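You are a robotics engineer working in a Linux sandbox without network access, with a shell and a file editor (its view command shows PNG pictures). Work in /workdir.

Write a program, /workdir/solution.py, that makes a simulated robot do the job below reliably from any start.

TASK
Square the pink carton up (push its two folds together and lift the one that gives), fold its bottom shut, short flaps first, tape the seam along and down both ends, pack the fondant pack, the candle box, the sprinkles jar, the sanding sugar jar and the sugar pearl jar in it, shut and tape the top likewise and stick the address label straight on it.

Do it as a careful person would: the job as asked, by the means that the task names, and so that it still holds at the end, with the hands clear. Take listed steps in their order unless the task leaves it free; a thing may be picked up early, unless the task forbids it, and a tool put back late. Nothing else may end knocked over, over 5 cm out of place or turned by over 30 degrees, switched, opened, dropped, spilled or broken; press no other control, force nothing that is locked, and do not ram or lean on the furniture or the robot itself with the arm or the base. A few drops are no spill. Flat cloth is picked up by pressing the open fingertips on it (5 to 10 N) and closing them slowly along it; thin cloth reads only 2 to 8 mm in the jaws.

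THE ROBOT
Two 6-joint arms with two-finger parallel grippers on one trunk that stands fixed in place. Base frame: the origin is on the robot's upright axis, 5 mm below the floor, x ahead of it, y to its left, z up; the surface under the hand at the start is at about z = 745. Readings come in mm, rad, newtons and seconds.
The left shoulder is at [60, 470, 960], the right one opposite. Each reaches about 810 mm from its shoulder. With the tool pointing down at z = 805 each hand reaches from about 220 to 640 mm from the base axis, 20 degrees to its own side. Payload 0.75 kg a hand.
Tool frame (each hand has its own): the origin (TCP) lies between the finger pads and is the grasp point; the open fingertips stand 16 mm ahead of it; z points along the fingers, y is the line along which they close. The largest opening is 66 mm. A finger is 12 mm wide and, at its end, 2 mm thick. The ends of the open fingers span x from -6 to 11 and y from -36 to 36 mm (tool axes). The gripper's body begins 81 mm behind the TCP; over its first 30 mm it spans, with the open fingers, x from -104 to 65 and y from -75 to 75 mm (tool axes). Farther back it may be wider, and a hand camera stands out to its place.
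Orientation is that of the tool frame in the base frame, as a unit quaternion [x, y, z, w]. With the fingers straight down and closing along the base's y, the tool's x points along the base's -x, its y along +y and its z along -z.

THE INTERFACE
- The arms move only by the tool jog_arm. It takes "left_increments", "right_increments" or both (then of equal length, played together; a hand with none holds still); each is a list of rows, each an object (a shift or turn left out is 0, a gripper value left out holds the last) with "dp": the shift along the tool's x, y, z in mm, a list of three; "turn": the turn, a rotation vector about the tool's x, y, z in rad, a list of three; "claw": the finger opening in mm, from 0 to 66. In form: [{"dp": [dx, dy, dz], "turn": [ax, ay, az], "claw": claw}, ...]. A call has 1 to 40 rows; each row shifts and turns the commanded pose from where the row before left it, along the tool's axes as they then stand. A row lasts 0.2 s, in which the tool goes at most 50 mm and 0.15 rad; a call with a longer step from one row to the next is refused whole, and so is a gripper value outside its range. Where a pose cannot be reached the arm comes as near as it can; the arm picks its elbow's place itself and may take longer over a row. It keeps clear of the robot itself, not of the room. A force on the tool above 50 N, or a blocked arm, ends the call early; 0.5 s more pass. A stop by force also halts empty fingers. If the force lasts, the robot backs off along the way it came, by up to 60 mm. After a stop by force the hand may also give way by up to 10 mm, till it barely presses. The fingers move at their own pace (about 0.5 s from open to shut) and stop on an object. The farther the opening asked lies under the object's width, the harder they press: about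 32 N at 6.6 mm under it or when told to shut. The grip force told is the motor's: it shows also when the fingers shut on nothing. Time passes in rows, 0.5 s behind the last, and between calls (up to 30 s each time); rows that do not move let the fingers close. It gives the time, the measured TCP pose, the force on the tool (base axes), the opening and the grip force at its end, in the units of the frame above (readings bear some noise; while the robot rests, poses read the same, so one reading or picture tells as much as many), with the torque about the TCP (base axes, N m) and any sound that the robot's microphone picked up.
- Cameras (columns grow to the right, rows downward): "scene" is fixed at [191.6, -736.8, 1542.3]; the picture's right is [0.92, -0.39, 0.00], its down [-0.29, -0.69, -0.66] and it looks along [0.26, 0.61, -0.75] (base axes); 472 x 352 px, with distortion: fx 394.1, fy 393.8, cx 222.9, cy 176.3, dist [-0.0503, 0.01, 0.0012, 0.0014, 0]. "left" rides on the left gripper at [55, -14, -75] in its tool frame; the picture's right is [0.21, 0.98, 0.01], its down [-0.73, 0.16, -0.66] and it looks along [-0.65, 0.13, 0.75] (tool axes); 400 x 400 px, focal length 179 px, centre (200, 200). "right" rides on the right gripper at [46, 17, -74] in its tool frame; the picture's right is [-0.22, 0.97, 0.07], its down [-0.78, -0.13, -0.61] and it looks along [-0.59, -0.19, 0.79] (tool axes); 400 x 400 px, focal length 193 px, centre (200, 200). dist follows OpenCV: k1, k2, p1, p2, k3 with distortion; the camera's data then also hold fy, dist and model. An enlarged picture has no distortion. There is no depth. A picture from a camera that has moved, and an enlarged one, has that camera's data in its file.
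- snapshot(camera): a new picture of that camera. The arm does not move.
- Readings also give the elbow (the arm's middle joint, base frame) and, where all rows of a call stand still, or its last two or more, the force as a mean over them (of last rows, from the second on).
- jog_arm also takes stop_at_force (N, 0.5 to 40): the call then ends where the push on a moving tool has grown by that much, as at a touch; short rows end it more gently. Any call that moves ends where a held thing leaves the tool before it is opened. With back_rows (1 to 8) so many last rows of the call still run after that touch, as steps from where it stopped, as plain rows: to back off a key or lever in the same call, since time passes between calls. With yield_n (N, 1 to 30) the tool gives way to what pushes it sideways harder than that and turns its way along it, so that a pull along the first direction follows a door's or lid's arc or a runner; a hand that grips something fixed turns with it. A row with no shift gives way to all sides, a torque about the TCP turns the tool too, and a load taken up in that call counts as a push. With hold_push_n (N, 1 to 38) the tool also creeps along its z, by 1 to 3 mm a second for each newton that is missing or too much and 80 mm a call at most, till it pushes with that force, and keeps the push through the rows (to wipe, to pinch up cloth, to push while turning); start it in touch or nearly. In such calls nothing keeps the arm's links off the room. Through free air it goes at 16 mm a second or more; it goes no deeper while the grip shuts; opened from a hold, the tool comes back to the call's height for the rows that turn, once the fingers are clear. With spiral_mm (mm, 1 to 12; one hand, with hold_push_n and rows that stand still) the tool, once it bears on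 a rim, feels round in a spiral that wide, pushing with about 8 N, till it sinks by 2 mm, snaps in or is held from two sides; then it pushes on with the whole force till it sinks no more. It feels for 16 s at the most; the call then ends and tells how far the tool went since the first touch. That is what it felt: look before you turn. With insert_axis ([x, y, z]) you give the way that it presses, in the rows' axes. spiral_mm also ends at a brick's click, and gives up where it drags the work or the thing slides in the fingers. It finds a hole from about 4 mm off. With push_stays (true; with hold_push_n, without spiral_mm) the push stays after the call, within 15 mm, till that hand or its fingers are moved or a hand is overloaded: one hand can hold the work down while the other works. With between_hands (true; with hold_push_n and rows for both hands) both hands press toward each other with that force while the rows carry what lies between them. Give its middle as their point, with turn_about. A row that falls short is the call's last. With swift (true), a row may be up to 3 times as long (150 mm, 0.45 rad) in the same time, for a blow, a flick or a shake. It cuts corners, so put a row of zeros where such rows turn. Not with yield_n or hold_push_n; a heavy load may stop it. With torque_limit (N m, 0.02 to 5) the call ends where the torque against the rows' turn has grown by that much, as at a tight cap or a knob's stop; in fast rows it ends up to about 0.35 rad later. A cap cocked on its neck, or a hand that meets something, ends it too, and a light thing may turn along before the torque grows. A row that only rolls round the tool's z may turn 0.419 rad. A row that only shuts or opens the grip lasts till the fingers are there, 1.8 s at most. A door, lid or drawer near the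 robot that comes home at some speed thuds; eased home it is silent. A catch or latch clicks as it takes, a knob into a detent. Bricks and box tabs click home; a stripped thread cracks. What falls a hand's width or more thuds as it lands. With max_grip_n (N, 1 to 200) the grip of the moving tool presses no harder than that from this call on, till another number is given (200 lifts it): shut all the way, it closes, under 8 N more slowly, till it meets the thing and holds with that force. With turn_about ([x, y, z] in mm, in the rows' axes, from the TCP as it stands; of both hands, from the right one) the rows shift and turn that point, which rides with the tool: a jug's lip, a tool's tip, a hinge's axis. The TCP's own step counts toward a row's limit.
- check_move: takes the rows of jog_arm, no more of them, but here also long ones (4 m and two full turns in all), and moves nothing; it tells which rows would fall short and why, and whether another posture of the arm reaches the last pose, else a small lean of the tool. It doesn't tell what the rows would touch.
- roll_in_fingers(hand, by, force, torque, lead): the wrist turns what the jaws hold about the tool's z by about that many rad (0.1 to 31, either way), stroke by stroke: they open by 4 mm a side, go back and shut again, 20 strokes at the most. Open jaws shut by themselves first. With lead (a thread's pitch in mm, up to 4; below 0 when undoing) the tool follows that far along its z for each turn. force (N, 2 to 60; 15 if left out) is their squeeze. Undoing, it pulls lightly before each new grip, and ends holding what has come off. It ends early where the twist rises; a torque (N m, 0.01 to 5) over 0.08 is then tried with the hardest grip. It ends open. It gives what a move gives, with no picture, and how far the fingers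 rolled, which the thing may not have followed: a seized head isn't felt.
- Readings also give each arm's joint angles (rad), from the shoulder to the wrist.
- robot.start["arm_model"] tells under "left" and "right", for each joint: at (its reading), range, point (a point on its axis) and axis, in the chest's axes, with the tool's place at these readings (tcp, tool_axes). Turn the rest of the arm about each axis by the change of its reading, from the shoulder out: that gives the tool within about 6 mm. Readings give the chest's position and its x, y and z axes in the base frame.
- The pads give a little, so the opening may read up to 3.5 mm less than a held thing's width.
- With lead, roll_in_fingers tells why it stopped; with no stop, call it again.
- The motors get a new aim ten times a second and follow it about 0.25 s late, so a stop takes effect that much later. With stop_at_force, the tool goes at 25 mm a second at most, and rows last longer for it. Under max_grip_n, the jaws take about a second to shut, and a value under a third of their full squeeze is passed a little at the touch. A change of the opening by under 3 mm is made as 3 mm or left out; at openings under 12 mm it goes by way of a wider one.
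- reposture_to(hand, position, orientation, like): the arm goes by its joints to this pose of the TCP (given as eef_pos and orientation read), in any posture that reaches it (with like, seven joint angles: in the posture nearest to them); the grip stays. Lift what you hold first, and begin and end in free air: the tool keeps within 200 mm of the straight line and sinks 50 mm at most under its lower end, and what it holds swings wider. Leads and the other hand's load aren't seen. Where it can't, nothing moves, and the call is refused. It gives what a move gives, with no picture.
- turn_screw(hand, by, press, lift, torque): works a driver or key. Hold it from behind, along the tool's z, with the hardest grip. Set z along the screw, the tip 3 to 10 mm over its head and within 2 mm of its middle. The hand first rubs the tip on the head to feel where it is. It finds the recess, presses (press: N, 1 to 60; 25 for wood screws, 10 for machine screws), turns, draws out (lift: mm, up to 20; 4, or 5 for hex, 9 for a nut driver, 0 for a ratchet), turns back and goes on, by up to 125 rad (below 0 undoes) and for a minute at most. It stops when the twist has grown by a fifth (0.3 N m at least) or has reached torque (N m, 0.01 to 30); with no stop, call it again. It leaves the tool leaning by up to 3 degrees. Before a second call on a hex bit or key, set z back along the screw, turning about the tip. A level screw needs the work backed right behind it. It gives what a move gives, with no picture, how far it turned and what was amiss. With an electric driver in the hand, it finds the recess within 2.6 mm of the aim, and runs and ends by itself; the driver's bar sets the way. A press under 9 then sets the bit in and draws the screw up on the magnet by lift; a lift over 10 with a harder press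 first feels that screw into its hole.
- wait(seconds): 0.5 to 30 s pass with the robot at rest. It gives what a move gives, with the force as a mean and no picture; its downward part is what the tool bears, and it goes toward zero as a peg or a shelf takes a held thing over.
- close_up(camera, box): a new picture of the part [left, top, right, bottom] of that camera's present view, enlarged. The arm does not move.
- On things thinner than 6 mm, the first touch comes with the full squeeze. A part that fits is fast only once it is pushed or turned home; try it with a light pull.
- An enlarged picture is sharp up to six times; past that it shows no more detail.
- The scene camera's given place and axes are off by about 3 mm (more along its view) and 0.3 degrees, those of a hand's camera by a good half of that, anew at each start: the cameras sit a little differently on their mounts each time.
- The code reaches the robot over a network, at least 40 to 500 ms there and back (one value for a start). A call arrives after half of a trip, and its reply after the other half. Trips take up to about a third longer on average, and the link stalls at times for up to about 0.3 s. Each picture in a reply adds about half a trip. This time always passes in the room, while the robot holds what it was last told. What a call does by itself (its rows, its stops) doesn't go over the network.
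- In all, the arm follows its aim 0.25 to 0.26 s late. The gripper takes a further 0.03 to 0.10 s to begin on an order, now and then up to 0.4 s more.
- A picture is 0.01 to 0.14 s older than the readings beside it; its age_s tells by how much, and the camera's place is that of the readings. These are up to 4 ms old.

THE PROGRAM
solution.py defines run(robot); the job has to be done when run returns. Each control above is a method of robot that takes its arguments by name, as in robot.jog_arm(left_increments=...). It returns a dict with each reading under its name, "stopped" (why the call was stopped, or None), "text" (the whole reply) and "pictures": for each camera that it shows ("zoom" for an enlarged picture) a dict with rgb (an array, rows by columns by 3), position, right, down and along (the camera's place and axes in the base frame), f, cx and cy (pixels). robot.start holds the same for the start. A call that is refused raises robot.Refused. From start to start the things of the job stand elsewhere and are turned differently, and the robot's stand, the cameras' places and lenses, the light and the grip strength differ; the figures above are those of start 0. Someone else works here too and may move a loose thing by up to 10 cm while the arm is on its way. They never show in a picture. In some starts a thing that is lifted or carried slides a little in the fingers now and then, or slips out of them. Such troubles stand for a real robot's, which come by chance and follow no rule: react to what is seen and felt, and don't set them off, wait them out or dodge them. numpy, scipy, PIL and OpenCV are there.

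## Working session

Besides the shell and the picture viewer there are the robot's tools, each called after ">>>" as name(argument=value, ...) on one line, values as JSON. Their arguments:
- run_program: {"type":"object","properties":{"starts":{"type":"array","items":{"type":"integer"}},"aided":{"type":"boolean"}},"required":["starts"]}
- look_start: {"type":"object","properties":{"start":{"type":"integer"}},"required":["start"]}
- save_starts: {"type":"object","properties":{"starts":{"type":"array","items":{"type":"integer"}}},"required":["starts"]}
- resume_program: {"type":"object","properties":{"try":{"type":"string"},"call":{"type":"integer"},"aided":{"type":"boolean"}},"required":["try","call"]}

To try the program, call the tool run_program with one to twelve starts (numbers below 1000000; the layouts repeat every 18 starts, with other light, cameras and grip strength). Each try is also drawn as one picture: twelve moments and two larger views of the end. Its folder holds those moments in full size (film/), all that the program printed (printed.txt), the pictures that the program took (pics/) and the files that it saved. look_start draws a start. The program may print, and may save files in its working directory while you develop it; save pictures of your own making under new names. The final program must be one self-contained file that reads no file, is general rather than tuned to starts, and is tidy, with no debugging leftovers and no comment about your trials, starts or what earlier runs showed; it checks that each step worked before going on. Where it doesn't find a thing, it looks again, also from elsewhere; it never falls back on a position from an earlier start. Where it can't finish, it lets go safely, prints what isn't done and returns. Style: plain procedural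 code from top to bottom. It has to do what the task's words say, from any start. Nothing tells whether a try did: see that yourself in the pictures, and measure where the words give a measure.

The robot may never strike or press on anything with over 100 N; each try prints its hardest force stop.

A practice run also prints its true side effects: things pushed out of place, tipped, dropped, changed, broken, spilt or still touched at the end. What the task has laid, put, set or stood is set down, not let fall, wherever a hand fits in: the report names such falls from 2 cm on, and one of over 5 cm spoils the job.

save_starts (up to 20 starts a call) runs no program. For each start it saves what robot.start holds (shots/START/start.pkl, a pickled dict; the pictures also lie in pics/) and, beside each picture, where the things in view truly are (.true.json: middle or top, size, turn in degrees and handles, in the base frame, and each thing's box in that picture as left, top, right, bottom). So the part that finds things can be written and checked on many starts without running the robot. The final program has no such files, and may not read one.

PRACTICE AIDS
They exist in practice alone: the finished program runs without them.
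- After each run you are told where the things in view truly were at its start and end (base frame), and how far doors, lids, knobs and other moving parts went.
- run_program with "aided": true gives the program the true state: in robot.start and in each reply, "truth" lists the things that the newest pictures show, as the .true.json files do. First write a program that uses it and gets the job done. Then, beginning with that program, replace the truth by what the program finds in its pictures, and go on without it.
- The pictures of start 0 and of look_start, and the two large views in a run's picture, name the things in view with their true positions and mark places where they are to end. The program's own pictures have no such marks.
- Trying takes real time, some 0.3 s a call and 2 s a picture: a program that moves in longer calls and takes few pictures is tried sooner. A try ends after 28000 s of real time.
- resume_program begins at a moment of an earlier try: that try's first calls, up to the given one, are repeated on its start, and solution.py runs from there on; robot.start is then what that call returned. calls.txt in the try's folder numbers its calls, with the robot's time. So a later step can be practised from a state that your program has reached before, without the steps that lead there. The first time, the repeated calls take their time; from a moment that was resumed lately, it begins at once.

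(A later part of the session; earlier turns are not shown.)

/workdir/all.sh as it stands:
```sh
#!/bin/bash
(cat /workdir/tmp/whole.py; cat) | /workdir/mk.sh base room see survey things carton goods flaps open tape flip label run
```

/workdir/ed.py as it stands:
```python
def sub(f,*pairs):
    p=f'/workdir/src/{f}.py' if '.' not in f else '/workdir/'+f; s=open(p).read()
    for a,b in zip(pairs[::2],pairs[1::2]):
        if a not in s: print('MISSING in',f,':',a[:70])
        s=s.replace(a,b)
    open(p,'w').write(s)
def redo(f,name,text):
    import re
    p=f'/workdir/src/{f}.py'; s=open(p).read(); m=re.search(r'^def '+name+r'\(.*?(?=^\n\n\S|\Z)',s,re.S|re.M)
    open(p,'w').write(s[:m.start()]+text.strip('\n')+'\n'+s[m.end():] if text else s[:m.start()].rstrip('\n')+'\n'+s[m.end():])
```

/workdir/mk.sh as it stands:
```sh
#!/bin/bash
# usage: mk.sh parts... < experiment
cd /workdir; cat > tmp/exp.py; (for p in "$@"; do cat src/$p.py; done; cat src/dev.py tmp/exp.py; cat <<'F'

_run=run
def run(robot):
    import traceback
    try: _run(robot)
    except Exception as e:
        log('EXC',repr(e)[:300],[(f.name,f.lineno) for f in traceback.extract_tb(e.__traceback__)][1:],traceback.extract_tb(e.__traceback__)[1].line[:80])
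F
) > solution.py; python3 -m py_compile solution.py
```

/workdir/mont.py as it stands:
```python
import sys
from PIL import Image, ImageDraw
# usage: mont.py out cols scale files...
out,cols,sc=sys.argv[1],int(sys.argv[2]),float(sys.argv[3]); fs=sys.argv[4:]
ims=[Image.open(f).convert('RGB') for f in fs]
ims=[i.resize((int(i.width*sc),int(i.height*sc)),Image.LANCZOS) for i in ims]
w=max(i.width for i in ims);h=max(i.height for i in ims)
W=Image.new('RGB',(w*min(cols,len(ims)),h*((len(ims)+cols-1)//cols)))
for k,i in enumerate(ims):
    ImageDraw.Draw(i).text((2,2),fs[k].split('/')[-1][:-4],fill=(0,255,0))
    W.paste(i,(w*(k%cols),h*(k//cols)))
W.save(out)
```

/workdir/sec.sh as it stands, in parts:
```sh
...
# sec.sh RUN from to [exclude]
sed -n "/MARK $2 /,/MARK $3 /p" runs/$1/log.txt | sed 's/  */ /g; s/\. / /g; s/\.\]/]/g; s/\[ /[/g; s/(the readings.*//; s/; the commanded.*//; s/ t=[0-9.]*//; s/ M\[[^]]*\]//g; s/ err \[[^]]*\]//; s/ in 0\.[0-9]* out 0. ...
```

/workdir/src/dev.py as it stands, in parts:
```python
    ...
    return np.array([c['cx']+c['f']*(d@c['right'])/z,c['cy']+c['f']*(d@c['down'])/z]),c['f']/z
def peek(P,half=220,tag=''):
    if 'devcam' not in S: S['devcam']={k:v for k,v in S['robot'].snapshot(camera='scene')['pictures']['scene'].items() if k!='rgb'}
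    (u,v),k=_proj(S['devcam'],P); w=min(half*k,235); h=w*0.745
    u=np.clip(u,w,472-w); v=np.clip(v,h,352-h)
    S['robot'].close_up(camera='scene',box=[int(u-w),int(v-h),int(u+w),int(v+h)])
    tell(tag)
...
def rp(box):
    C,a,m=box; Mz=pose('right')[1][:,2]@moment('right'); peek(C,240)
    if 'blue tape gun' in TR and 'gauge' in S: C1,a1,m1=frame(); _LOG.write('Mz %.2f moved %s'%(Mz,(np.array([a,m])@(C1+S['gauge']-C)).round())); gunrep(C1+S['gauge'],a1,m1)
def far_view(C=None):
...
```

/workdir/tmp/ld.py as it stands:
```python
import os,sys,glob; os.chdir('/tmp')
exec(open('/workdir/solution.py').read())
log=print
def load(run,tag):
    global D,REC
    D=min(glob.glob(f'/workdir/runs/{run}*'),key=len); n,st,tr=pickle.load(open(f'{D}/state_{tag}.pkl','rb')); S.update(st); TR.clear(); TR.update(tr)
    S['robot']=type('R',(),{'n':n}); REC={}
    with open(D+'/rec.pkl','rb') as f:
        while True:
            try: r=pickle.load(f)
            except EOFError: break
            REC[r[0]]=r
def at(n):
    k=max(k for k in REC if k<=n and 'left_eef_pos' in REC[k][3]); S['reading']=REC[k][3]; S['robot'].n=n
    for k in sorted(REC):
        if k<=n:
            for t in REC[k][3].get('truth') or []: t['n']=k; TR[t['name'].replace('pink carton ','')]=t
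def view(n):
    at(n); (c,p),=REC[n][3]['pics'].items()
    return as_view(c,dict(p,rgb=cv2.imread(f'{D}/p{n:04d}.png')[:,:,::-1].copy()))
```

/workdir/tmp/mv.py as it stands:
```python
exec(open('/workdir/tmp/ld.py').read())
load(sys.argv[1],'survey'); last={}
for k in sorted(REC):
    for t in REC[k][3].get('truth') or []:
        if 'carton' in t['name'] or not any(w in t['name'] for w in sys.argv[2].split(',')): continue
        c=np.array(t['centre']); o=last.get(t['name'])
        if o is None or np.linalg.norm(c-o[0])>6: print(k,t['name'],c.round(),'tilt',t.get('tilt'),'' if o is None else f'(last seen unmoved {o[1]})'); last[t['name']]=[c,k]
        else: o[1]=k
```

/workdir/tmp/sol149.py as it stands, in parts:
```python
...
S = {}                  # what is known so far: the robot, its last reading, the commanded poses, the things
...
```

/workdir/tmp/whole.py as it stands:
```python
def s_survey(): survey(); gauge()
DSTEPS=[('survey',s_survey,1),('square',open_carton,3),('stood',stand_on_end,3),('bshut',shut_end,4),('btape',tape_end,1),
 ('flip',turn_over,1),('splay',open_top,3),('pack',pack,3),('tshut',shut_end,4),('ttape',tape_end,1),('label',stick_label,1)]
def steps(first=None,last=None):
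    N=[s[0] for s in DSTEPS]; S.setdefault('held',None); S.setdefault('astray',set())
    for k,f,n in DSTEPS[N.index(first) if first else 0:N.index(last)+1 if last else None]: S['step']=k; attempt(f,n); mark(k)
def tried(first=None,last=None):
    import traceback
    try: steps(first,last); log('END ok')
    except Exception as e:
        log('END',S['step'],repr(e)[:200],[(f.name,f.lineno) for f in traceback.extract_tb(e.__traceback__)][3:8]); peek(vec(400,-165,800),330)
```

View /workdir/tmp/a.png

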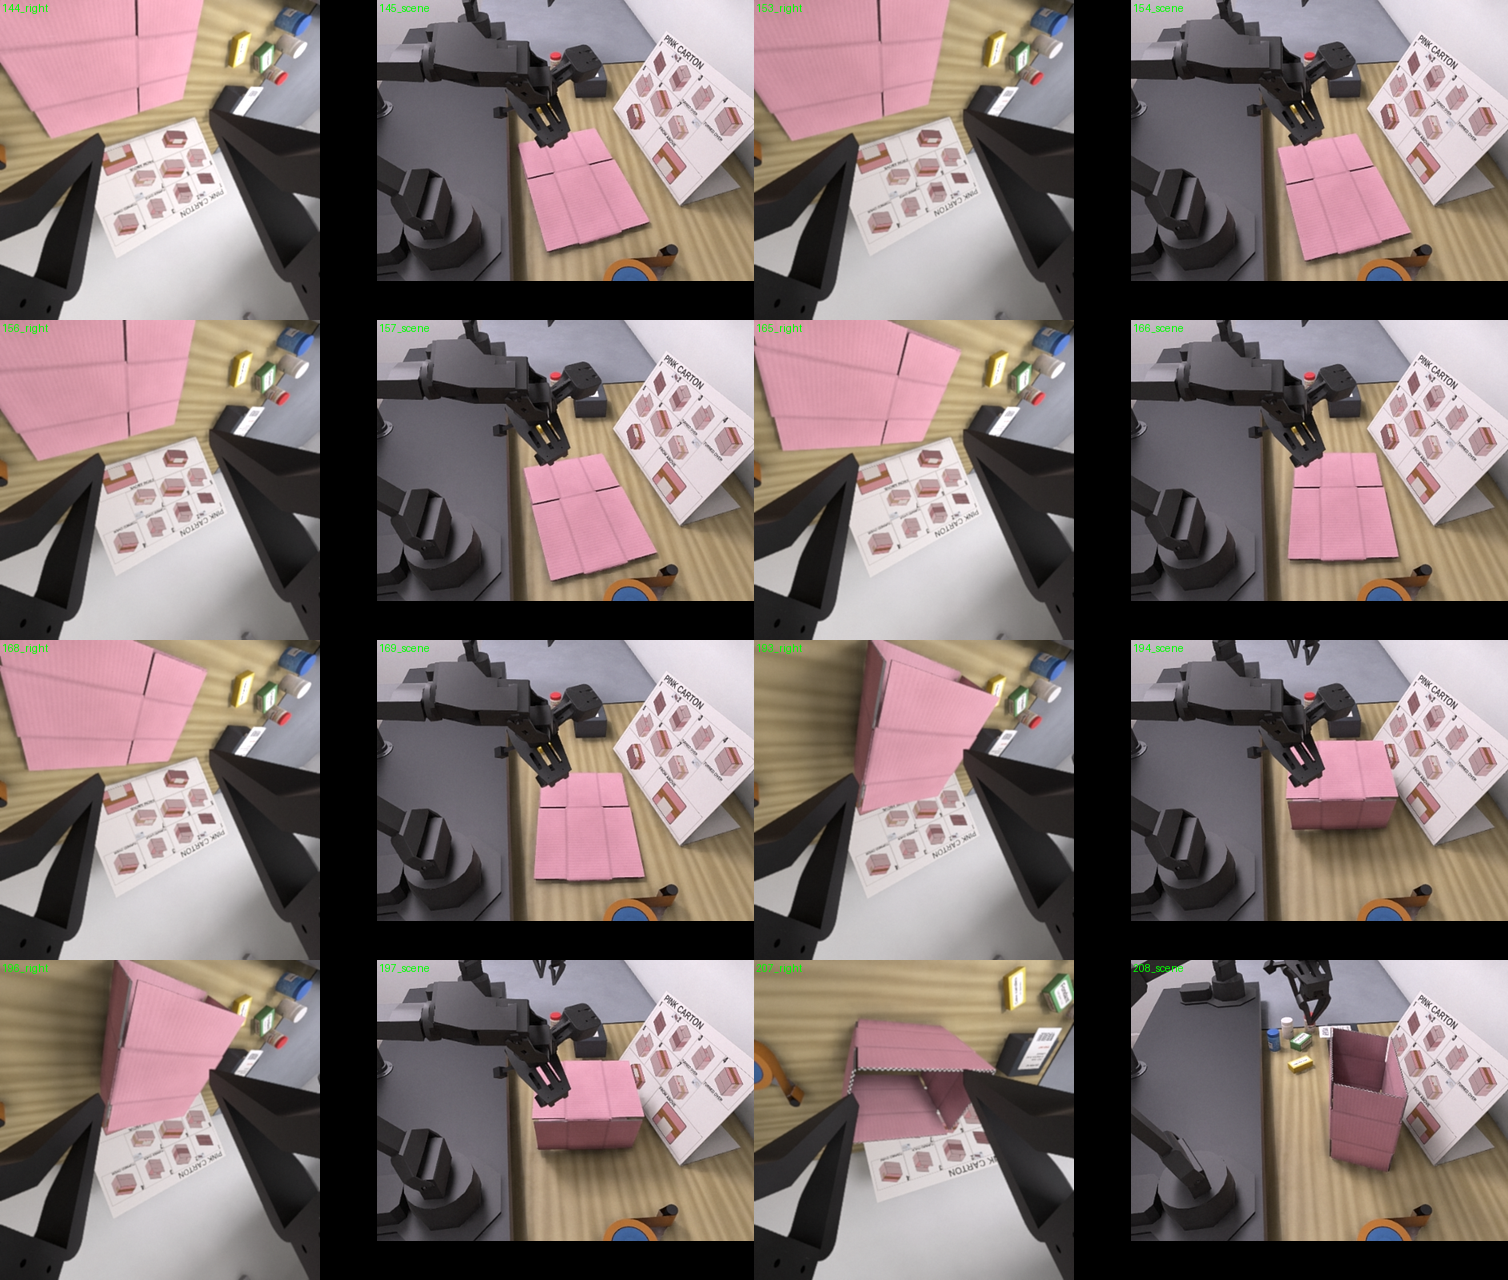

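```bash
cd /workdir; cat > tmp/e.py <<'EOF'
from ed import *
sub('dev',"def peek(P,half=220,tag=''):\n","PEEK=False\ndef peek(P,half=220,tag=''):\n    if not PEEK: return\n",
 "    if 'blue tape gun' in TR and 'gauge' in S: C1","    if not PEEK: return log('[%d] Mz %.2f'%(S['robot'].n,Mz))\n    if 'blue tape gun' in TR and 'gauge' in S: C1")
EOF
PYTHONPATH=. python3 tmp/e.py; echo "def run(robot): dev_begin(robot); tried(None,'pack')" | ./all.sh; for r in runs/148_start*; do echo $r $(grep -B3 "MARK square" $r/log.txt | grep carton | tail -1 | cut -c1-90) '|' $(grep tipped $r/log.txt | cut -d'|' -f2) '|' $(grep -B3 "MARK stood" $r/log.txt | grep "] carton" | tail -1 | cut -c1-60); done
```

```text
runs/148_start72 [119] carton [ 383. -229. -83. 87.] err [-0. 0.2 1. ] 87 in 0.86 out 0.01 [71 31 8] | r p[ 492 -216 1017] e[19 -8 25] F[-1 -5 14] M[ 0 -11 0] w3.6 | [132] carton [ 499. -224. -83. 86. 0. 1. 2. -2
runs/148_start73 [119] carton [ 381. -170. -97. 76.] err [-2.1 2.3 0.5] 76 in 0.84 out 0.02 [84 34 40] | r p[ 483 -265 991] e[ 10 -10 9] F[-4 -6 4] M[ 2 -6 -1] w2.7 | [132] carton [ 451. -261. -96. 83. -1. 1. 19. 8
runs/148_start74 [107] carton [ 395. -155. -78. 88.] err [-1.2 -0.3 0.8] 88 in 0.87 out 0.01 [82 32 76] | r p[ 475 -203 986] e[ 5 -5 0] F[-10 -7 0] M[ 1 -2 -1] w2.5 | [120] carton [ 405. -185. -79. 89. 1. 7. 4. -3
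runs/148_start75 [108] carton [ 401. -261. -82. 91.] err [-0.5 -2.3 1.1] 90 in 0.88 out 0.00 [82 52 57] | r p[ 475 -200 983] e[ 4 -4 0] F[-8 -6 3] M[ 4 -1 -1] w2.4 | [121] carton [ 400. -232. -83. 89. 0. 1. 0. -0
runs/148_start76 [122] carton [ 387. -176. -82. 91.] err [-1.2 -1.3 0.6] 91 in 0.83 out 0.00 [90 75 76] | r p[ 471 -197 989] e[ 0 -1 -1] F[-12 -8 -3] M[ 0 -2 -1] w2.3 | [135] carton [ 399. -230. -81. 89. 1. -0. -0. -3
runs/148_start77 [138] carton [ 386. -289. -87. 91.] err [ 0.6 -2.7 0.7] 90 in 0.89 out 0.01 [80 38 44] | r p[ 490 -209 1005] e[16 -5 22] F[-3 -3 15] M[ 1 -10 -3] w8.1 | [152] carton [ 532. -258. -90. 90. 0. 0. 1. 0
runs/148_start79 [106] carton [ 364. -186. -76. 87.] err [-1.1 -1.5 1. ] 88 in 0.86 out 0.01 [75 36 43] | r p[ 488 -210 1009] e[ 19 -12 21] F[ 0 -6 13] M[ 5 -10 -1] w3.9 | [120] carton [ 450. -208. -95. 87. 5. -5. 1. 7
runs/148_start80 [146] carton [ 400. -263. -81. 90.] err [ 0.5 -1.2 0.4] 90 in 0.85 out 0.01 [80 59 33] | r p[ 486 -199 1017] e[16 -2 31] F[-6 -3 18] M[ -1 -14 -4] w8.7 | [159] carton [ 557. -242. -83. 88. -1. -1. 1. -1
runs/148_start82 [141] carton [ 385. -279. -96. 90.] err [-1.3 -0.6 0.7] 90 in 0.85 out 0.02 [83 44 92] | r p[ 451 -216 989] e[-1 1 1] F[-9 -7 0] M[ 2 -1 -1] w2.4 | [154] carton [ 375. -228. -95. 89. -3. -2. -2. -2
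runs/148_start85 [113] carton [ 396. -286. -80. 91.] err [-1. -1.8 -0.2] 90 in 0.83 out 0.01 [81 31 59] | r p[ 496 -196 1001] e[14 -1 20] F[-1 -2 14] M[ 2 -10 -2] w7.7 | [126] carton [ 444. -248. -58. 87. 0. 1. 1. -1
runs/148_start86 [93] carton [ 410. -224. -88. 88.] err [-1.1 -0.8 0.6] 88 in 0.86 out 0.02 [92 69 95] | r p[ 496 -224 1007] e[ 22 -12 29] F[-2 -7 16] M[ 3 -13 0] w3.8 | [106] carton [ 530. -239. -91. 85. -0. -0. 1. -2
runs/148_start87 [159] carton [ 404. -240. -84. 90.] err [-0.3 -1.1 0.5] 90 in 0.89 out 0.00 [85 60 65] | r p[ 480 -206 978] e[ 7 -5 0] F[-9 -7 0] M[ 1 -3 -2] w2.4 | [172] carton [ 405. -236. -85. 91. -3. -0. -2. 0
```

>>> run_program(starts=[100,103,109,111], aided=true)

```text
start 100: the program ran to its end; ended at 1160 s after 610 calls; force stops 0; side effects: none; picture: runs/150_start100/film.png
truly, at the start (base frame, mm): pink carton middle [330.0, -201.0, 743.0], turned -78.0 degrees; fondant pack middle [323.0, 197.0, 757.0], turned 49.0 degrees; pink carton inside top [287.0, -211.0, 819.0], turned -78.0 degrees; candle box middle [306.0, 61.0, 753.0], turned -154.0 degrees; sprinkles jar middle [407.0, -33.0, 778.0], turned 4.0 degrees; sanding sugar jar middle [307.0, -49.0, 778.0], turned -102.0 degrees; sugar pearl jar middle [388.0, 42.0, 778.0], turned 39.0 degrees; address label middle [443.0, 152.0, 816.0], turned -95.0 degrees; label feeder middle [469.0, 150.0, 778.0], turned -95.0 degrees; pink carton left top flap middle [406.0, -149.0, 749.0], turned to 0.0 degrees (shut 90.0, open 0.0); pink carton left wall middle [323.0, -167.0, 749.0], turned to 2.0 degrees (shut 90.0, open 0.0); pink carton left bottom flap middle [240.0, -185.0, 749.0], turned to 0.0 degrees (shut 90.0, open 0.0); pink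 carton front top flap middle [417.0, -182.0, 743.0], turned to 0.0 degrees (shut 90.0, open 0.0); pink carton front bottom flap middle [243.0, -220.0, 743.0], turned to 0.0 degrees (shut 90.0, open 0.0); pink carton back wall middle [362.0, -348.0, 752.0], turned to 178.0 degrees (shut 90.0, open 0.0); pink carton back bottom flap middle [275.0, -367.0, 752.0], turned to 0.0 degrees (shut 90.0, open 0.0)
truly, at the end (base frame, mm): pink carton middle [337.0, -304.0, 793.0], turned 171.0 degrees; fondant pack middle [350.0, -241.0, 760.0], turned -98.0 degrees; candle box middle [353.0, -239.0, 789.0], turned 80.0 degrees; sprinkles jar middle [408.0, -272.0, 785.0], turned 69.0 degrees; sanding sugar jar middle [420.0, -203.0, 785.0], turned -156.0 degrees; sugar pearl jar middle [289.0, -220.0, 785.0], turned 107.0 degrees; address label middle [443.0, 152.0, 816.0], turned -95.0 degrees; pink carton front top flap middle [332.0, -332.0, 869.0], turned to -48.5 degrees (shut 90.0, open 0.0); pink carton right top flap middle [214.0, -206.0, 866.0], turned to -47.6 degrees (shut 90.0, open 0.0); label feeder middle [469.0, 150.0, 778.0], turned -95.0 degrees; pink carton back top flap middle [372.0, -123.0, 866.0], turned to -53.9 degrees (shut 90.0, open 0.0); pink carton right wall middle [241.0, -211.0, 793.0], turned to 92.4 degrees (shut 90.0, open 0.0); pink carton left top flap middle [489.0, -251.0, 866.0], turned to -46.4 degrees (shut 90.0, open 0.0); pink carton front bottom flap middle [343.0, -266.0, 743.0], turned to 90.1 degrees (shut 90.0, open 0.0); pink carton right bottom flap middle [279.0, -219.0, 746.0], turned to 89.8 degrees (shut 90.0, open 0.0); pink carton left wall middle [462.0, -246.0, 793.0], turned to 92.4 degrees (shut 90.0, open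 0.0)
truly, parts that move: pink carton left top flap turns from 90 (shut) to 0 (open) degrees: 0 at the start, -94 to 0 on the way, -46.4 at the end; pink carton left wall turns from 90 (shut) to 0 (open) degrees: 2 at the start, 2 to 135 on the way, 92.4 at the end; pink carton left bottom flap turns from 90 (shut) to 0 (open) degrees: 0 at the start, -1.5 to 106 on the way, 89.8 at the end; pink carton front top flap turns from 90 (shut) to 0 (open) degrees: 0 at the start, -97.4 to 16.2 on the way, -48.5 at the end; pink carton front bottom flap turns from 90 (shut) to 0 (open) degrees: 0 at the start, -1.1 to 90.3 on the way, 90.1 at the end; pink carton back wall turns from 90 (shut) to 0 (open) degrees: 178 at the start, 45 to 178 on the way, 87.6 at the end; pink carton back bottom flap turns from 90 (shut) to 0 (open) degrees: 0 at the start, -2.3 to 90.4 on the way, 90.1 at the end; pink carton back top flap turns from 90 (shut) to 0 (open) degrees: 0 at the start, -107 to 2.3 on the way, -53.9 at the end

start 103: the program ran to its end; ended at 978 s after 526 calls; force stops 0; side effects: none; picture: runs/150_start103/film.png
truly, at the start (base frame, mm): pink carton middle [523.0, -225.0, 737.0], turned -85.0 degrees; fondant pack middle [323.0, 158.0, 751.0], turned 14.0 degrees; pink carton inside top [478.0, -229.0, 813.0], turned -85.0 degrees; candle box middle [331.0, -73.0, 748.0], turned 103.0 degrees; sprinkles jar middle [430.0, -16.0, 772.0], turned -144.0 degrees; sanding sugar jar middle [472.0, 183.0, 772.0], turned 99.0 degrees; sugar pearl jar middle [385.0, 69.0, 772.0], turned -135.0 degrees; address label middle [540.0, 48.0, 810.0], turned -82.0 degrees; pink carton back bottom flap middle [446.0, -382.0, 746.0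], turned to 0.0 degrees (shut 90.0, open 0.0); pink carton front bottom flap middle [434.0, -233.0, 737.0], turned to 0.0 degrees (shut 90.0, open 0.0); pink carton left bottom flap middle [435.0, -197.0, 743.0], turned to 0.0 degrees (shut 90.0, open 0.0); pink carton back wall middle [535.0, -375.0, 746.0], turned to 178.0 degrees (shut 90.0, open 0.0); label feeder middle [566.0, 52.0, 772.0], turned -82.0 degrees; pink carton left wall middle [520.0, -190.0, 743.0], turned to 2.0 degrees (shut 90.0, open 0.0); pink carton back top flap middle [623.0, -368.0, 746.0], turned to 0.0 degrees (shut 90.0, open 0.0); pink carton front top flap middle [611.0, -218.0, 737.0], turned to 0.0 degrees (shut 90.0, open 0.0)
truly, at the end (base frame, mm): pink carton middle [407.0, -307.0, 787.0], turned 168.0 degrees; fondant pack middle [424.0, -242.0, 755.0], turned -101.0 degrees; pink carton inside top [424.0, -232.0, 743.0], turned 168.0 degrees; candle box middle [422.0, -246.0, 784.0], turned -103.0 degrees; sprinkles jar middle [479.0, -277.0, 779.0], turned 173.0 degrees; sanding sugar jar middle [497.0, -207.0, 779.0], turned 27.0 degrees; sugar pearl jar middle [361.0, -218.0, 779.0], turned 177.0 degrees; address label middle [540.0, 48.0, 810.0], turned -82.0 degrees; pink carton front top flap middle [401.0, -336.0, 862.0], turned to -50.3 degrees (shut 90.0, open 0.0); pink carton right top flap middle [287.0, -203.0, 859.0], turned to -48.3 degrees (shut 90.0, open 0.0); pink carton right wall middle [315.0, -209.0, 787.0], turned to 90.3 degrees (shut 90.0, open 0.0); pink carton back top flap middle [448.0, -126.0, 859.0], turned to -56.6 degrees (shut 90.0, open 0.0); label feeder middle [566.0, 52.0, 772.0], turned -82.0 degrees; pink carton right bottom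 flap middle [352.0, -217.0, 740.0], turned to 89.8 degrees (shut 90.0, open 0.0); pink carton front bottom flap middle [415.0, -270.0, 737.0], turned to 90.1 degrees (shut 90.0, open 0.0); pink carton left top flap middle [559.0, -262.0, 861.0], turned to -43.9 degrees (shut 90.0, open 0.0)
truly, parts that move: pink carton back bottom flap turns from 90 (shut) to 0 (open) degrees: 0 at the start, -3.1 to 90.3 on the way, 90.2 at the end; pink carton front bottom flap turns from 90 (shut) to 0 (open) degrees: 0 at the start, -1.1 to 90.3 on the way, 90.1 at the end; pink carton left bottom flap turns from 90 (shut) to 0 (open) degrees: 0 at the start, -0.1 to 106.4 on the way, 89.8 at the end; pink carton back wall turns from 90 (shut) to 0 (open) degrees: 178 at the start, 45 to 178 on the way, 89.7 at the end; pink carton left wall turns from 90 (shut) to 0 (open) degrees: 2 at the start, 2 to 135 on the way, 90.3 at the end; pink carton back top flap turns from 90 (shut) to 0 (open) degrees: 0 at the start, -111.5 to 1.8 on the way, -56.6 at the end; pink carton front top flap turns from 90 (shut) to 0 (open) degrees: 0 at the start, -100.6 to 8.6 on the way, -50.3 at the end; pink carton left top flap turns from 90 (shut) to 0 (open) degrees: 0 at the start, -89 to 0.4 on the way, -43.9 at the end

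start 109: the program ran to its end; ended at 1131 s after 683 calls; force stops 3, the hardest at 62 N; side effects: none; picture: runs/150_start109/film.png
truly, at the start (base frame, mm): fondant pack middle [353.0, 140.0, 750.0], turned -71.0 degrees; pink carton inside top [387.0, -186.0, 812.0], turned -88.0 degrees; candle box middle [511.0, 8.0, 747.0], turned 154.0 degrees; sprinkles jar middle [305.0, -38.0, 768.0], turned 50.0 degrees; sanding sugar jar middle [304.0, 281.0, 768.0], turned -28.0 degrees; sugar pearl jar middle [390.0, 57.0, 768.0], turned 79.0 degrees; address label middle [454.0, 171.0, 809.0], turned -67.0 degrees; pink carton left wall middle [430.0, -150.0, 742.0], turned to 2.0 degrees (shut 90.0, open 0.0); pink carton left bottom flap middle [345.0, -153.0, 742.0], turned to 0.0 degrees (shut 90.0, open 0.0); pink carton front bottom flap middle [343.0, -188.0, 736.0], turned to 0.0 degrees (shut 90.0, open 0.0); pink carton back wall middle [437.0, -335.0, 745.0], turned to 178.0 degrees (shut 90.0, open 0.0); pink carton back bottom flap middle [348.0, -338.0, 745.0], turned to 0.0 degrees (shut 90.0, open 0.0); pink carton left top flap middle [515.0, -146.0, 742.0], turned to 0.0 degrees (shut 90.0, open 0.0); pink carton front top flap middle [520.0, -181.0, 736.0], turned to 0.0 degrees (shut 90.0, open 0.0); pink carton back top flap middle [526.0, -331.0, 745.0], turned to 0.0 degrees (shut 90.0, open 0.0); leaflet middle [738.0, -177.0, 866.0], turned -92.0 degrees
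truly, at the end (base frame, mm): pink carton middle [401.0, -297.0, 786.0], turned 165.0 degrees; fondant pack middle [394.0, 180.0, 750.0], turned -71.0 degrees; pink carton inside top [421.0, -223.0, 742.0], turned 165.0 degrees; candle box middle [511.0, 8.0, 747.0], turned 154.0 degrees; sprinkles jar middle [351.0, 343.0, 768.0], turned 171.0 degrees; sanding sugar jar middle [304.0, 281.0, 768.0], turned -28.0 degrees; sugar pearl jar middle [253.0, 342.0, 768.0], turned 138.0 degrees; address label middle [452.0, 82.0, 771.0], turned -152.0 degrees; pink carton front top flap middle [393.0, -325.0, 861.0], turned to -50.3 degrees (shut 90.0, open 0.0); pink carton right top flap middle [282.0, -187.0, 858.0], turned to -49.4 degrees (shut 90.0, open 0.0); pink carton right wall middle [310.0, -193.0, 786.0], turned to 87.5 degrees (shut 90.0, open 0.0); label feeder middle [499.0, 183.0, 771.0], turned -70.0 degrees; pink carton front bottom flap middle [411.0, -260.0, 736.0], turned to 90.2 degrees (shut 90.0, open 0.0); pink carton right bottom flap middle [347.0, -201.0, 739.0], turned to 89.9 degrees (shut 90.0, open 0.0); pink carton left top flap middle [552.0, -257.0, 860.0], turned to -45.5 degrees (shut 90.0, open 0.0); pink carton back top flap middle [443.0, -117.0, 858.0], turned to -56.4 degrees (shut 90.0, open 0.0)
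truly, parts that move: pink carton left wall turns from 90 (shut) to 0 (open) degrees: 2 at the start, 2 to 135 on the way, 87.5 at the end; pink carton left bottom flap turns from 90 (shut) to 0 (open) degrees: 0 at the start, -0.3 to 105.9 on the way, 89.9 at the end; pink carton front bottom flap turns from 90 (shut) to 0 (open) degrees: 0 at the start, -1.5 to 90.3 on the way, 90.2 at the end; pink carton back wall turns from 90 (shut) to 0 (open) degrees: 178 at the start, 45 to 178 on the way, 92.5 at the end; pink carton back bottom flap turns from 90 (shut) to 0 (open) degrees: 0 at the start, -2.8 to 90.3 on the way, 90.2 at the end; pink carton left top flap turns from 90 (shut) to 0 (open) degrees: 0 at the start, -92.3 to 0 on the way, -45.5 at the end; pink carton front top flap turns from 90 (shut) to 0 (open) degrees: 0 at the start, -100.7 to 9.3 on the way, -50.3 at the end; pink carton back top flap turns from 90 (shut) to 0 (open) degrees: 0 at the start, -111.6 to 1.9 on the way, -56.4 at the end

start 111: the program ran to its end; ended at 1071 s after 617 calls; force stops 0; side effects: none; picture: runs/150_start111/film.png
truly, at the start (base frame, mm): pink carton middle [387.0, -174.0, 737.0], turned -60.0 degrees; fondant pack middle [299.0, 43.0, 752.0], turned 70.0 degrees; pink carton inside top [348.0, -196.0, 814.0], turned -60.0 degrees; candle box middle [336.0, 198.0, 748.0], turned -94.0 degrees; sprinkles jar middle [394.0, 181.0, 772.0], turned 176.0 degrees; sanding sugar jar middle [403.0, 18.0, 772.0], turned 20.0 degrees; sugar pearl jar middle [532.0, -29.0, 772.0], turned 3.0 degrees; address label middle [538.0, 110.0, 811.0], turned -71.0 degrees; pink carton left bottom flap middle [296.0, -186.0, 744.0],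 turned to 0.0 degrees (shut 90.0, open 0.0); pink carton left wall middle [369.0, -143.0, 744.0], turned to 2.0 degrees (shut 90.0, open 0.0); label feeder middle [562.0, 119.0, 773.0], turned -71.0 degrees; pink carton front bottom flap middle [310.0, -218.0, 737.0], turned to 0.0 degrees (shut 90.0, open 0.0); pink carton left top flap middle [443.0, -101.0, 744.0], turned to 0.0 degrees (shut 90.0, open 0.0); pink carton front top flap middle [464.0, -129.0, 737.0], turned to 0.0 degrees (shut 90.0, open 0.0); pink carton back bottom flap middle [385.0, -348.0, 747.0], turned to 0.0 degrees (shut 90.0, open 0.0); pink carton back wall middle [462.0, -304.0, 747.0], turned to 178.0 degrees (shut 90.0, open 0.0)
truly, at the end (base frame, mm): pink carton middle [399.0, -300.0, 788.0], turned 165.0 degrees; fondant pack middle [415.0, -236.0, 755.0], turned 76.0 degrees; candle box middle [414.0, -233.0, 784.0], turned -104.0 degrees; sprinkles jar middle [468.0, -274.0, 779.0], turned 132.0 degrees; sanding sugar jar middle [486.0, -201.0, 779.0], turned -86.0 degrees; sugar pearl jar middle [356.0, -211.0, 779.0], turned 109.0 degrees; address label middle [538.0, 110.0, 811.0], turned -71.0 degrees; pink carton front top flap middle [391.0, -329.0, 862.0], turned to -52.1 degrees (shut 90.0, open 0.0); pink carton right top flap middle [281.0, -191.0, 861.0], turned to -47.3 degrees (shut 90.0, open 0.0); pink carton right wall middle [308.0, -197.0, 788.0], turned to 88.2 degrees (shut 90.0, open 0.0); pink carton back top flap middle [442.0, -121.0, 862.0], turned to -52.9 degrees (shut 90.0, open 0.0); label feeder middle [562.0, 119.0, 773.0], turned -71.0 degrees; pink carton right bottom flap middle [345.0, -206.0, 741.0], turned to 89.8 degrees (shut 90.0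, open 0.0); pink carton left top flap middle [551.0, -260.0, 861.0], turned to -45.8 degrees (shut 90.0, open 0.0); pink carton back wall middle [434.0, -151.0, 788.0], turned to 91.8 degrees (shut 90.0, open 0.0); pink carton left wall middle [524.0, -254.0, 788.0], turned to 88.2 degrees (shut 90.0, open 0.0)
truly, parts that move: pink carton left bottom flap turns from 90 (shut) to 0 (open) degrees: 0 at the start, -1.5 to 104.9 on the way, 89.8 at the end; pink carton left wall turns from 90 (shut) to 0 (open) degrees: 2 at the start, 2 to 135 on the way, 88.2 at the end; pink carton front bottom flap turns from 90 (shut) to 0 (open) degrees: 0 at the start, -1.3 to 90.3 on the way, 90.1 at the end; pink carton left top flap turns from 90 (shut) to 0 (open) degrees: 0 at the start, -93.4 to 0 on the way, -45.8 at the end; pink carton front top flap turns from 90 (shut) to 0 (open) degrees: 0 at the start, -104.1 to 3.2 on the way, -52.1 at the end; pink carton back bottom flap turns from 90 (shut) to 0 (open) degrees: 0 at the start, -0.7 to 90.3 on the way, 90.1 at the end; pink carton back wall turns from 90 (shut) to 0 (open) degrees: 178 at the start, 45 to 178 on the way, 91.8 at the end; pink carton right bottom flap turns from 90 (shut) to 0 (open) degrees: -0 at the start, -0.1 to 154.2 on the way, 89.8 at the end
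```

```bash
cd /workdir; for s in 72 77 80 86 76; do grep -A4 tipped runs/148_start$s/log.txt | cut -c1-170; done; for s in 100 103 109 111; do grep -B4 -A2 tipped runs/150_start$s/log.txt | cut -c1-170; done; python3 mont.py tmp/a.png 3 0.7 $(for s in 72 77 80 86 85 76; do n=$(grep tipped runs/148_start$s/log.txt | sed 's/\[\([0-9]*\)\].*/\1/'); printf "runs/148_start$s/p%04d.png " $((n+1)); done)
```

```text
[125] tipped t=206.6 | r p[ 492 -216 1017] e[19 -8 25] F[-1 -5 14] M[  0 -11   0] w3.6
[126]  TRUE bbf=-1 fbf=1 lbf=0 rbf=0 btf=0 bw=94 lw=86 rw=86 carton:[ 370 -231  862] y-83 t76
[132] carton [ 467. -231. -102.   93.   -4.  -39.   40.   20.] err [-32.1  -7.8 -19.2] 86 in 0.80 out 0.16 [ 1 36 20]
[132]  TRUE bbf=1 fbf=1 lbf=0 rbf=0 ftf=2 lw=86 rw=86 carton:[ 421 -225  871] y-83 t90
[132] carton [ 499. -224.  -83.   86.    0.    1.    2.   -2.] err [ 0.2 -1.  -0.4] 86 in 0.88 out 0.06 [55 65 47]
[144] tipped t=275.8 | r p[ 490 -209 1005] e[16 -5 22] F[-3 -3 15] M[  1 -10  -3] w8.1
[145]  TRUE bbf=8 fbf=1 lbf=0 rbf=-0 btf=0 bw=77 lw=103 rw=103 carton:[ 385 -258  858] y-90 t75
[149] restate right [  2  12 -44  -5  11   8] [  3  -1 -21  -3   2   6]
[152] carton [ 446. -246. -104.   88.   -2.  -28.   40.   20.] err [-86.6  11.4 -13.4] 90 in 0.58 out 0.34 [ 3 11  3]
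[152]  TRUE bbf=1 fbf=1 lbf=0 rbf=-0 ftf=1 bw=90 lw=90 rw=90 carton:[ 457 -258  868] y-90 t90
[152] tipped t=254.4 | r p[ 486 -199 1017] e[16 -2 31] F[-6 -3 18] M[ -1 -14  -4] w8.7
[153]  TRUE bbf=4 fbf=1 lbf=0 rbf=-0 btf=0 bw=80 lw=100 rw=100 carton:[ 395 -255  855] y-83 t68
[159] carton [ 439. -228. -107.   92.   -1.  -30.    2.  -10.] err [-116.6   13.   -24.4] 88 in 0.54 out 0.34 [ 2 26  3]
[159]  TRUE bbf=-0 fbf=1 lbf=-0 rbf=-0 ftf=1 lw=88 rw=88 carton:[ 480 -246  869] y-83 t90
[159] carton [ 557. -242.  -83.   88.   -1.   -1.    1.   -1.] err [ 1.2 -0.4 -0.2] 88 in 0.87 out 0.06 [71 69 73]
[99] tipped t=173.6 | r p[ 496 -224 1007] e[ 22 -12  29] F[-2 -7 16] M[  3 -13   0] w3.8
[100]  TRUE bbf=-3 fbf=0 lbf=-0 rbf=0 btf=0 bw=96 lw=84 rw=84 carton:[ 378 -234  846] y-90 t73
[106] carton [ 456. -228. -103.   91.  -10.  -31.   28.   20.] err [-73.1  11.4 -12.1] 85 in 0.65 out 0.30 [ 5 33  4]
[106]  TRUE bbf=1 fbf=0 lbf=-0 rbf=0 ftf=1 lw=85 rw=85 carton:[ 448 -234  857] y-91 t90
[106] carton [ 530. -239.  -91.   85.   -0.   -0.    1.   -2.] err [ 0.5  0.5 -0.1] 85 in 0.89 out 0.02 [71 60 87]
[128] tipped t=264.4 | r p[ 471 -197  989] e[ 0 -1 -1] F[-12  -8  -3] M[ 0 -2 -1] w2.3
[129]  TRUE bbf=-1 fbf=1 lbf=-0 rbf=-0 btf=0 bw=91 lw=89 rw=89 carton:[ 320 -240  872] y-82 t90
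[135] carton [ 399. -230.  -81.   89.    1.   -0.   -0.   -3.] err [0.1 0.4 0.4] 89 in 0.87 out 0.02 [61 75 71]
[135]  TRUE bbf=-1 fbf=1 lbf=-0 rbf=-0 bw=91 lw=89 rw=89 carton:[ 320 -241  870] y-82 t90
MARK stood call 135 t 274.1 04:15:50
[140] 135 t=264.6 | l p[316  17 941] e[ 0  3 -3] F[ 5 -8 -3] M[-1 -1  0] w0.0 | r p[ 349 -206  875] e[-2 24 11] F[-2  9 19] M[-6  3  0] w63.5
[146] carton [ 356. -248.  -81.   85.] err [ 1.2 -0.4  1.2] 85 in 0.88 out 0.02 
MARK square call 146 t 274.1 05:52:28
[149] carton [ 356. -248.  -81.   85.] err [ 1.2 -0.5  1.2] 85 in 0.89 out 0.02 
[152] tipped t=291.8 | r p[ 465 -215  992] e[12 -6  4] F[-4 -5  1] M[ 5 -3 -4] w2.6
[158] carton [ 430. -247.  -84.   87.    0.   -1.   -0.   -3.] err [0.3 0.8 0.1] 87 in 0.88 out 0.01 
[158]  TRUE bbf=-2 fbf=0 lbf=0 rbf=-0 bw=93 lw=87 rw=87 carton:[ 353 -253  867] y-84 t90
[101] restate right [-17  -6   0  11   5 -19] [-8 -6 -2  7  3 -8]
[104] carton [ 397. -287.  -80.   89.] err [-0.8 -0.9  0.1] 88 in 0.89 out 0.02 
MARK square call 104 t 193.3 05:51:25
[107] carton [ 397. -287.  -80.   89.] err [-0.7 -1.   0.1] 88 in 0.90 out 0.02 
[110] tipped t=210.3 | r p[ 495 -205 1000] e[16 -4 19] F[ 0 -2 12] M[  1 -10  -2] w3.8
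[116] carton [ 478. -237.  -94.   92.   -3.  -16.   -4.   20.] err [-29.3  12.3 -14.1] 89 in 0.79 out 0.08 
[116]  TRUE bbf=0 fbf=0 lbf=-0 rbf=-0 ftf=1 lw=89 rw=89 carton:[ 432 -265  861] y-80 t90
[109] 135 t=181.5 | l p[410  59 933] e[ 0  4 -3] F[ 9 -7 -2] M[ 0  0 -1] w0.0 | r p[ 398 -199  864] e[-2 -8  7] F[-19 -19  31] M[8 1 5] w64.0
[115] carton [ 400. -216.  -91.   87.] err [0.1 0.5 1.1] 88 in 0.84 out 0.02 
MARK square call 115 t 190.7 05:51:21
[118] carton [ 400. -216.  -91.   87.] err [0.1 0.6 1.2] 88 in 0.84 out 0.02 
[121] tipped t=206.2 | r p[ 495 -232 1010] e[ 19 -15  29] F[-4 -6 15] M[ -2 -13   0] w4.9
[127] carton [ 445. -226. -102.   89.    2.  -40.   50.   20.] err [-86.9  16.   -9.7] 82 in 0.63 out 0.40 
[127]  TRUE bbf=-0 fbf=0 lbf=-0 rbf=-0 ftf=1 lw=82 rw=82 carton:[ 460 -230  860] y-92 t90
[146] 135 t=249.5 | l p[308  47 936] e[ 0  1 -2] F[ 4 -6 -3] M[-1 -1  0] w0.0 | r p[ 366 -165  866] e[-8 28  8] F[-2 10 17] M[-4 -1  3] w63.6
[152] carton [ 375. -189.  -74.   82.] err [-0.2  0.7 -0.4] 81 in 0.86 out 0.01 
MARK square call 152 t 258.9 05:52:12
[155] carton [ 375. -189.  -74.   81.] err [-0.2  1.1 -0.5] 81 in 0.86 out 0.01 
[158] tipped t=275.2 | r p[ 494 -227 1002] e[ 21 -16  20] F[-1 -7 13] M[  5 -10   1] w3.8
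[164] carton [ 462. -208. -100.   92.    6.  -29.   40.   18.] err [-38.6   5.5 -21. ] 67 in 0.73 out 0.14 
[164]  TRUE bbf=0 fbf=1 lbf=-0 rbf=0 ltf=-1 lw=67 rw=67 carton:[ 427 -199  862] y-79 t90
```

View /workdir/tmp/a.png

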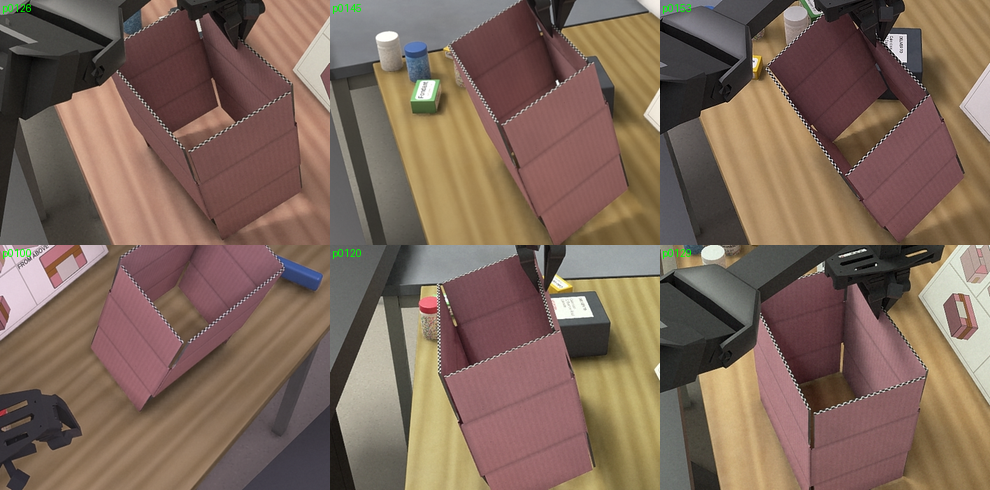

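```bash
cd /workdir; sed -n '/MARK splay/,$p' runs/150_start109/log.txt | grep -v "TRUE\|] carton" | cut -c1-200 | head -60; python3 -W ignore tmp/mv.py 150_start109 "fondant pack,label feeder,address label" | head -30
```

```text
MARK splay call 304 t 563.0 05:57:02
[320] seen red jar [277. 192. -90.] err [ 0.6 -0.6  0. ] sc 0.85 [0.1 0.1] jar 0.96 0.00
[323] grip red jar t=593.0 | l p[278 193 796] e[ 1  1 -2] F[ 0 -2  3] M[ 2 -1  0] w44.5
shift red jar left 35 [346.7 342.2 799.1]
[327] put t=602.2 | l p[346 342 797] e[ 0  0 -2] F[ 1 -1  0] M[ 1  0 -1] w44.5
[333] seen white jar [400. 265. -90.] err [ 0.  -0.2  0. ] sc 0.75 [0.1 0.1] jar 0.94 0.00
[336] grip white jar t=620.4 | l p[400 264 796] e[ 0 -1 -1] F[ 0 -1  4] M[0 1 1] w44.7
shift white jar left 36 [248.9 342.2 798.8]
[340] put t=627.8 | l p[250 342 798] e[ 1  1 -1] F[ 0 -1  5] M[2 1 1] w44.7
[346] seen fondant pack [350. 141. -71.] err [ 0.7 -0.1  0.4] sc 0.81 [0.2 0.1] box 0.89 0.00
[347] seen fondant pack [350. 141. -71.] err [ 0.8 -0.   0.4] sc 0.78 [0.1 0.1] box 0.92 0.00
[350] grip fondant pack t=646.0 | l p[353 135 767] e[ 4 -5  0] F[-3  4  2] M[-1  0 -2] w50.2
  [351] stopped in row 3 (left hand): the held thing left the tool; the commanded pose is now the measured one
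[357] restate left [ 16   1 -21 -17   8  24] [  8  -3 -16  -5   0   4]
[366] seen fondant pack [353. 144. -71.] err [-0.3 -0.6  0.2] sc 0.87 [0.1 0.1] box 0.92 0.00
[366] seen fondant pack [357. 146. -67.] err [3.2 1.2 3.9] sc 0.79 [0.2 0.2] box 0.91 0.13
[376] seen fondant pack [353. 145. -70.] err [-0.4  0.2  0.7] sc 0.82 [0.2 0.1] box 0.90 0.00
[377] seen fondant pack [353. 145. -70.] err [-0.4  0.2  0.6] sc 0.79 [0.1 0.1] box 0.93 0.00
[380] grip fondant pack t=689.6 | l p[354 140 768] e[ 1 -5  2] F[-2  4  2] M[1 2 0] w49.9
  [381] stopped in row 3 (left hand): the held thing left the tool; the commanded pose is now the measured one
[395] seen fondant pack [356. 146. -70.] err [-0.2 -0.9 -0.3] sc 0.87 [0.1 0.1] box 0.91 0.00
[395] seen fondant pack [361. 148. -70.] err [5.  1.8 0.2] sc 0.78 [0.2 0.2] box 0.90 0.15
[405] seen fondant pack [356. 147. -70.] err [-0.9  0.4 -0.1] sc 0.81 [0.2 0.1] box 0.89 0.00
[406] seen fondant pack [356. 147. -70.] err [-0.9  0.5 -0.3] sc 0.80 [0.1 0.1] box 0.92 0.00
[409] grip fondant pack t=731.9 | l p[359 140 768] e[ 4 -6  2] F[-1  0  2] M[1 2 1] w49.9
  [410] stopped in row 3 (left hand): the held thing left the tool; the commanded pose is now the measured one
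[416] restate left [ 15   4 -25 -14  14  17] [  6   0 -21  -3   5   8]
[423] restate left [  2   0 -35  -3   8  -5] [  3 -10 -12  -5  -1  -6]
[426] seen fondant pack [360. 151. -70.] err [-0.5 -0.6  0.7] sc 0.88 [0.1 0.1] box 0.91 0.00
[426] seen fondant pack [356. 150. -71.] err [-4.4 -1.2 -0.1] sc 0.78 [0.2 0.2] box 0.89 0.10
[436] seen fondant pack [360. 152. -70.] err [-0.7  0.1  1.1] sc 0.81 [0.2 0.1] box 0.89 0.00
[437] seen fondant pack [360. 152. -70.] err [-0.6 -0.   0.7] sc 0.80 [0.1 0.1] box 0.94 0.00
[440] grip fondant pack t=774.9 | l p[359 141 769] e[  0 -10   2] F[-4  3  4] M[ 0 -1  0] w49.7
  [441] stopped in row 3 (left hand): the held thing left the tool; the commanded pose is now the measured one
[455] seen fondant pack [361. 157. -71.] err [ 0.6 -0.3  0.2] sc 0.87 [0.1 0.2] box 0.91 0.00
[455] seen fondant pack [366. 160. -71.] err [5.3 2.2 0.2] sc 0.78 [0.2 0.2] box 0.90 0.13
[465] seen fondant pack [360. 159. -71.] err [-0.1  1.   0.1] sc 0.80 [0.2 0.1] box 0.88 0.00
[466] seen fondant pack [360. 159. -71.] err [0.  0.9 0.1] sc 0.81 [0.1 0. ] box 0.94 0.00
[469] grip fondant pack t=820.5 | l p[359 149 775] e[-1 -9  9] F[-4 -2 14] M[ 7 -5  3] w46.3
[481] restate left [ -1  27 -56   1  26  -4] [ -1 -11 -10   0   3  -2]
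[484] seen fondant pack [366. 159. -72.] err [ 0.8 -0.2  0.2] sc 0.88 [0.1 0.2] box 0.90 0.00
[484] seen fondant pack [371. 162. -71.] err [5.5 2.2 0.6] sc 0.79 [0.2 0.2] box 0.89 0.13
[494] seen fondant pack [365. 160. -71.] err [-0.2  0.1  0.7] sc 0.81 [0.2 0.1] box 0.90 0.00
[495] seen fondant pack [365. 160. -71.] err [-0.1  0.   0.6] sc 0.79 [0.1 0.1] box 0.94 0.00
[498] grip fondant pack t=864.6 | l p[364 144 776] e[ -1 -15  10] F[-8  0 18] M[ 6 -3  3] w41.1
[512] seen fondant pack [373. 162. -73.] err [ 1.  -0.5  0.1] sc 0.87 [0.2 0.2] box 0.90 0.00
[512] seen fondant pack [378. 164. -72.] err [5.5 1.8 1. ] sc 0.78 [0.2 0.2] box 0.89 0.11
[522] seen fondant pack [373. 162. -72.] err [ 0.1 -0.2  0.9] sc 0.80 [0.2 0.1] box 0.88 0.00
[523] seen fondant pack [373. 162. -73.] err [ 0.2 -0.4  0.4] sc 0.80 [0.1 0.1] box 0.93 0.00
[526] grip fondant pack t=905.2 | l p[376 156 768] e[ 4 -6  2] F[-2  2  0] M[ 0  0 -2] w49.9
  [527] stopped in row 3 (left hand): the held thing left the tool; the commanded pose is now the measured one
[539] restate left [  0  18 -42   1  14 -10] [  0 -15  -4   1  -6  -6]
[542] seen fondant pack [377. 167. -72.] err [0.8 0.1 0. ] sc 0.88 [0.2 0.2] box 0.90 0.00
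[542] seen fondant pack [381. 169. -72.] err [4.5 1.9 0.1] sc 0.78 [0.2 0.2] box 0.90 0.10
[552] seen fondant pack [376. 167. -72.] err [-0.1  0.3 -0.4] sc 0.81 [0.1 0.1] box 0.97 0.00
[553] seen fondant pack [376. 167. -72.] err [-0.1  0.3 -0.3] sc 0.76 [0.1 0.1] box 1.00 0.00
[556] grip fondant pack t=950.8 | l p[379 153 782] e[  3 -13  15] F[-7  1 24] M[ 4 -2  1] w39.8
[570] seen fondant pack [380. 171. -71.] err [1.  0.  0.7] sc 0.89 [0.2 0.2] box 0.90 0.00
[570] seen fondant pack [385. 172. -71.] err [5.2 1.8 1.1] sc 0.77 [0.2 0.2] box 0.90 0.09
[580] seen fondant pack [379. 171. -72.] err [-0.3  0.5  0. ] sc 0.82 [0.1 0.1] box 0.98 0.00
1 fondant pack [353. 140. 750.] tilt 0 
1 address label [454. 171. 809.] tilt 0 
1 label feeder [478. 181. 771.] tilt 0 
380 fondant pack [359. 144. 750.] tilt 0 (last seen unmoved 379)
410 fondant pack [364. 151. 750.] tilt 0 (last seen unmoved 409)
470 fondant pack [369. 159. 750.] tilt 0 (last seen unmoved 469)
499 fondant pack [376. 162. 750.] tilt 0 (last seen unmoved 498)
500 address label [461. 173. 809.] tilt 0 (last seen unmoved 499)
525 address label [458. 176. 821.] tilt 3 (last seen unmoved 524)
526 address label [452.  82. 771.] tilt 81 (last seen unmoved 525)
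555 fondant pack [382. 165. 750.] tilt 0 (last seen unmoved 554)
584 fondant pack [387. 169. 750.] tilt 0 (last seen unmoved 583)
585 fondant pack [386. 176. 750.] tilt 0 (last seen unmoved 584)
630 label feeder [489. 182. 771.] tilt 0 (last seen unmoved 629)
632 fondant pack [391. 180. 750.] tilt 0 (last seen unmoved 631)
677 label feeder [499. 183. 771.] tilt 0 (last seen unmoved 676)
```

```bash
cd /workdir/runs/149_start103/pics; ls *.png | tail -75 | tr '\n' ' '; tail -5 ../calls.txt
```

```text
448_scene.png 460_left.png 461_scene.png 473_left.png 474_scene.png 475_zoom.png 486_left.png 487_right.png 488_scene.png 492_right.png 493_scene.png 494_zoom.png 504_left.png 505_right.png 506_scene.png 507_right.png 509_left.png 510_right.png 511_scene.png 515_left.png 516_scene.png 527_left.png 528_right.png 529_scene.png 532_right.png 533_scene.png 543_left.png 544_right.png 545_scene.png 546_right.png 548_left.png 549_right.png 550_scene.png 554_left.png 555_scene.png 565_left.png 567_left.png 569_left.png 571_left.png 573_scene.png 577_left.png 578_right.png 579_scene.png 583_left.png 584_scene.png 595_left.png 597_left.png 599_left.png 601_left.png 603_scene.png 606_left.png 607_right.png 608_scene.png 612_left.png 613_scene.png 623_left.png 625_left.png 627_left.png 629_left.png 631_scene.png 634_left.png 635_right.png 636_scene.png 640_left.png 641_scene.png 658_left.png 659_right.png 660_scene.png 664_left.png 665_scene.png 682_left.png 683_right.png 684_scene.png 688_left.png 689_scene.png 664 1231.7 s jog_arm
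665 1234.2 s jog_arm
666 1236.2 s jog_arm
667 1241.2 s jog_arm
668 1246.6 s jog_arm
```

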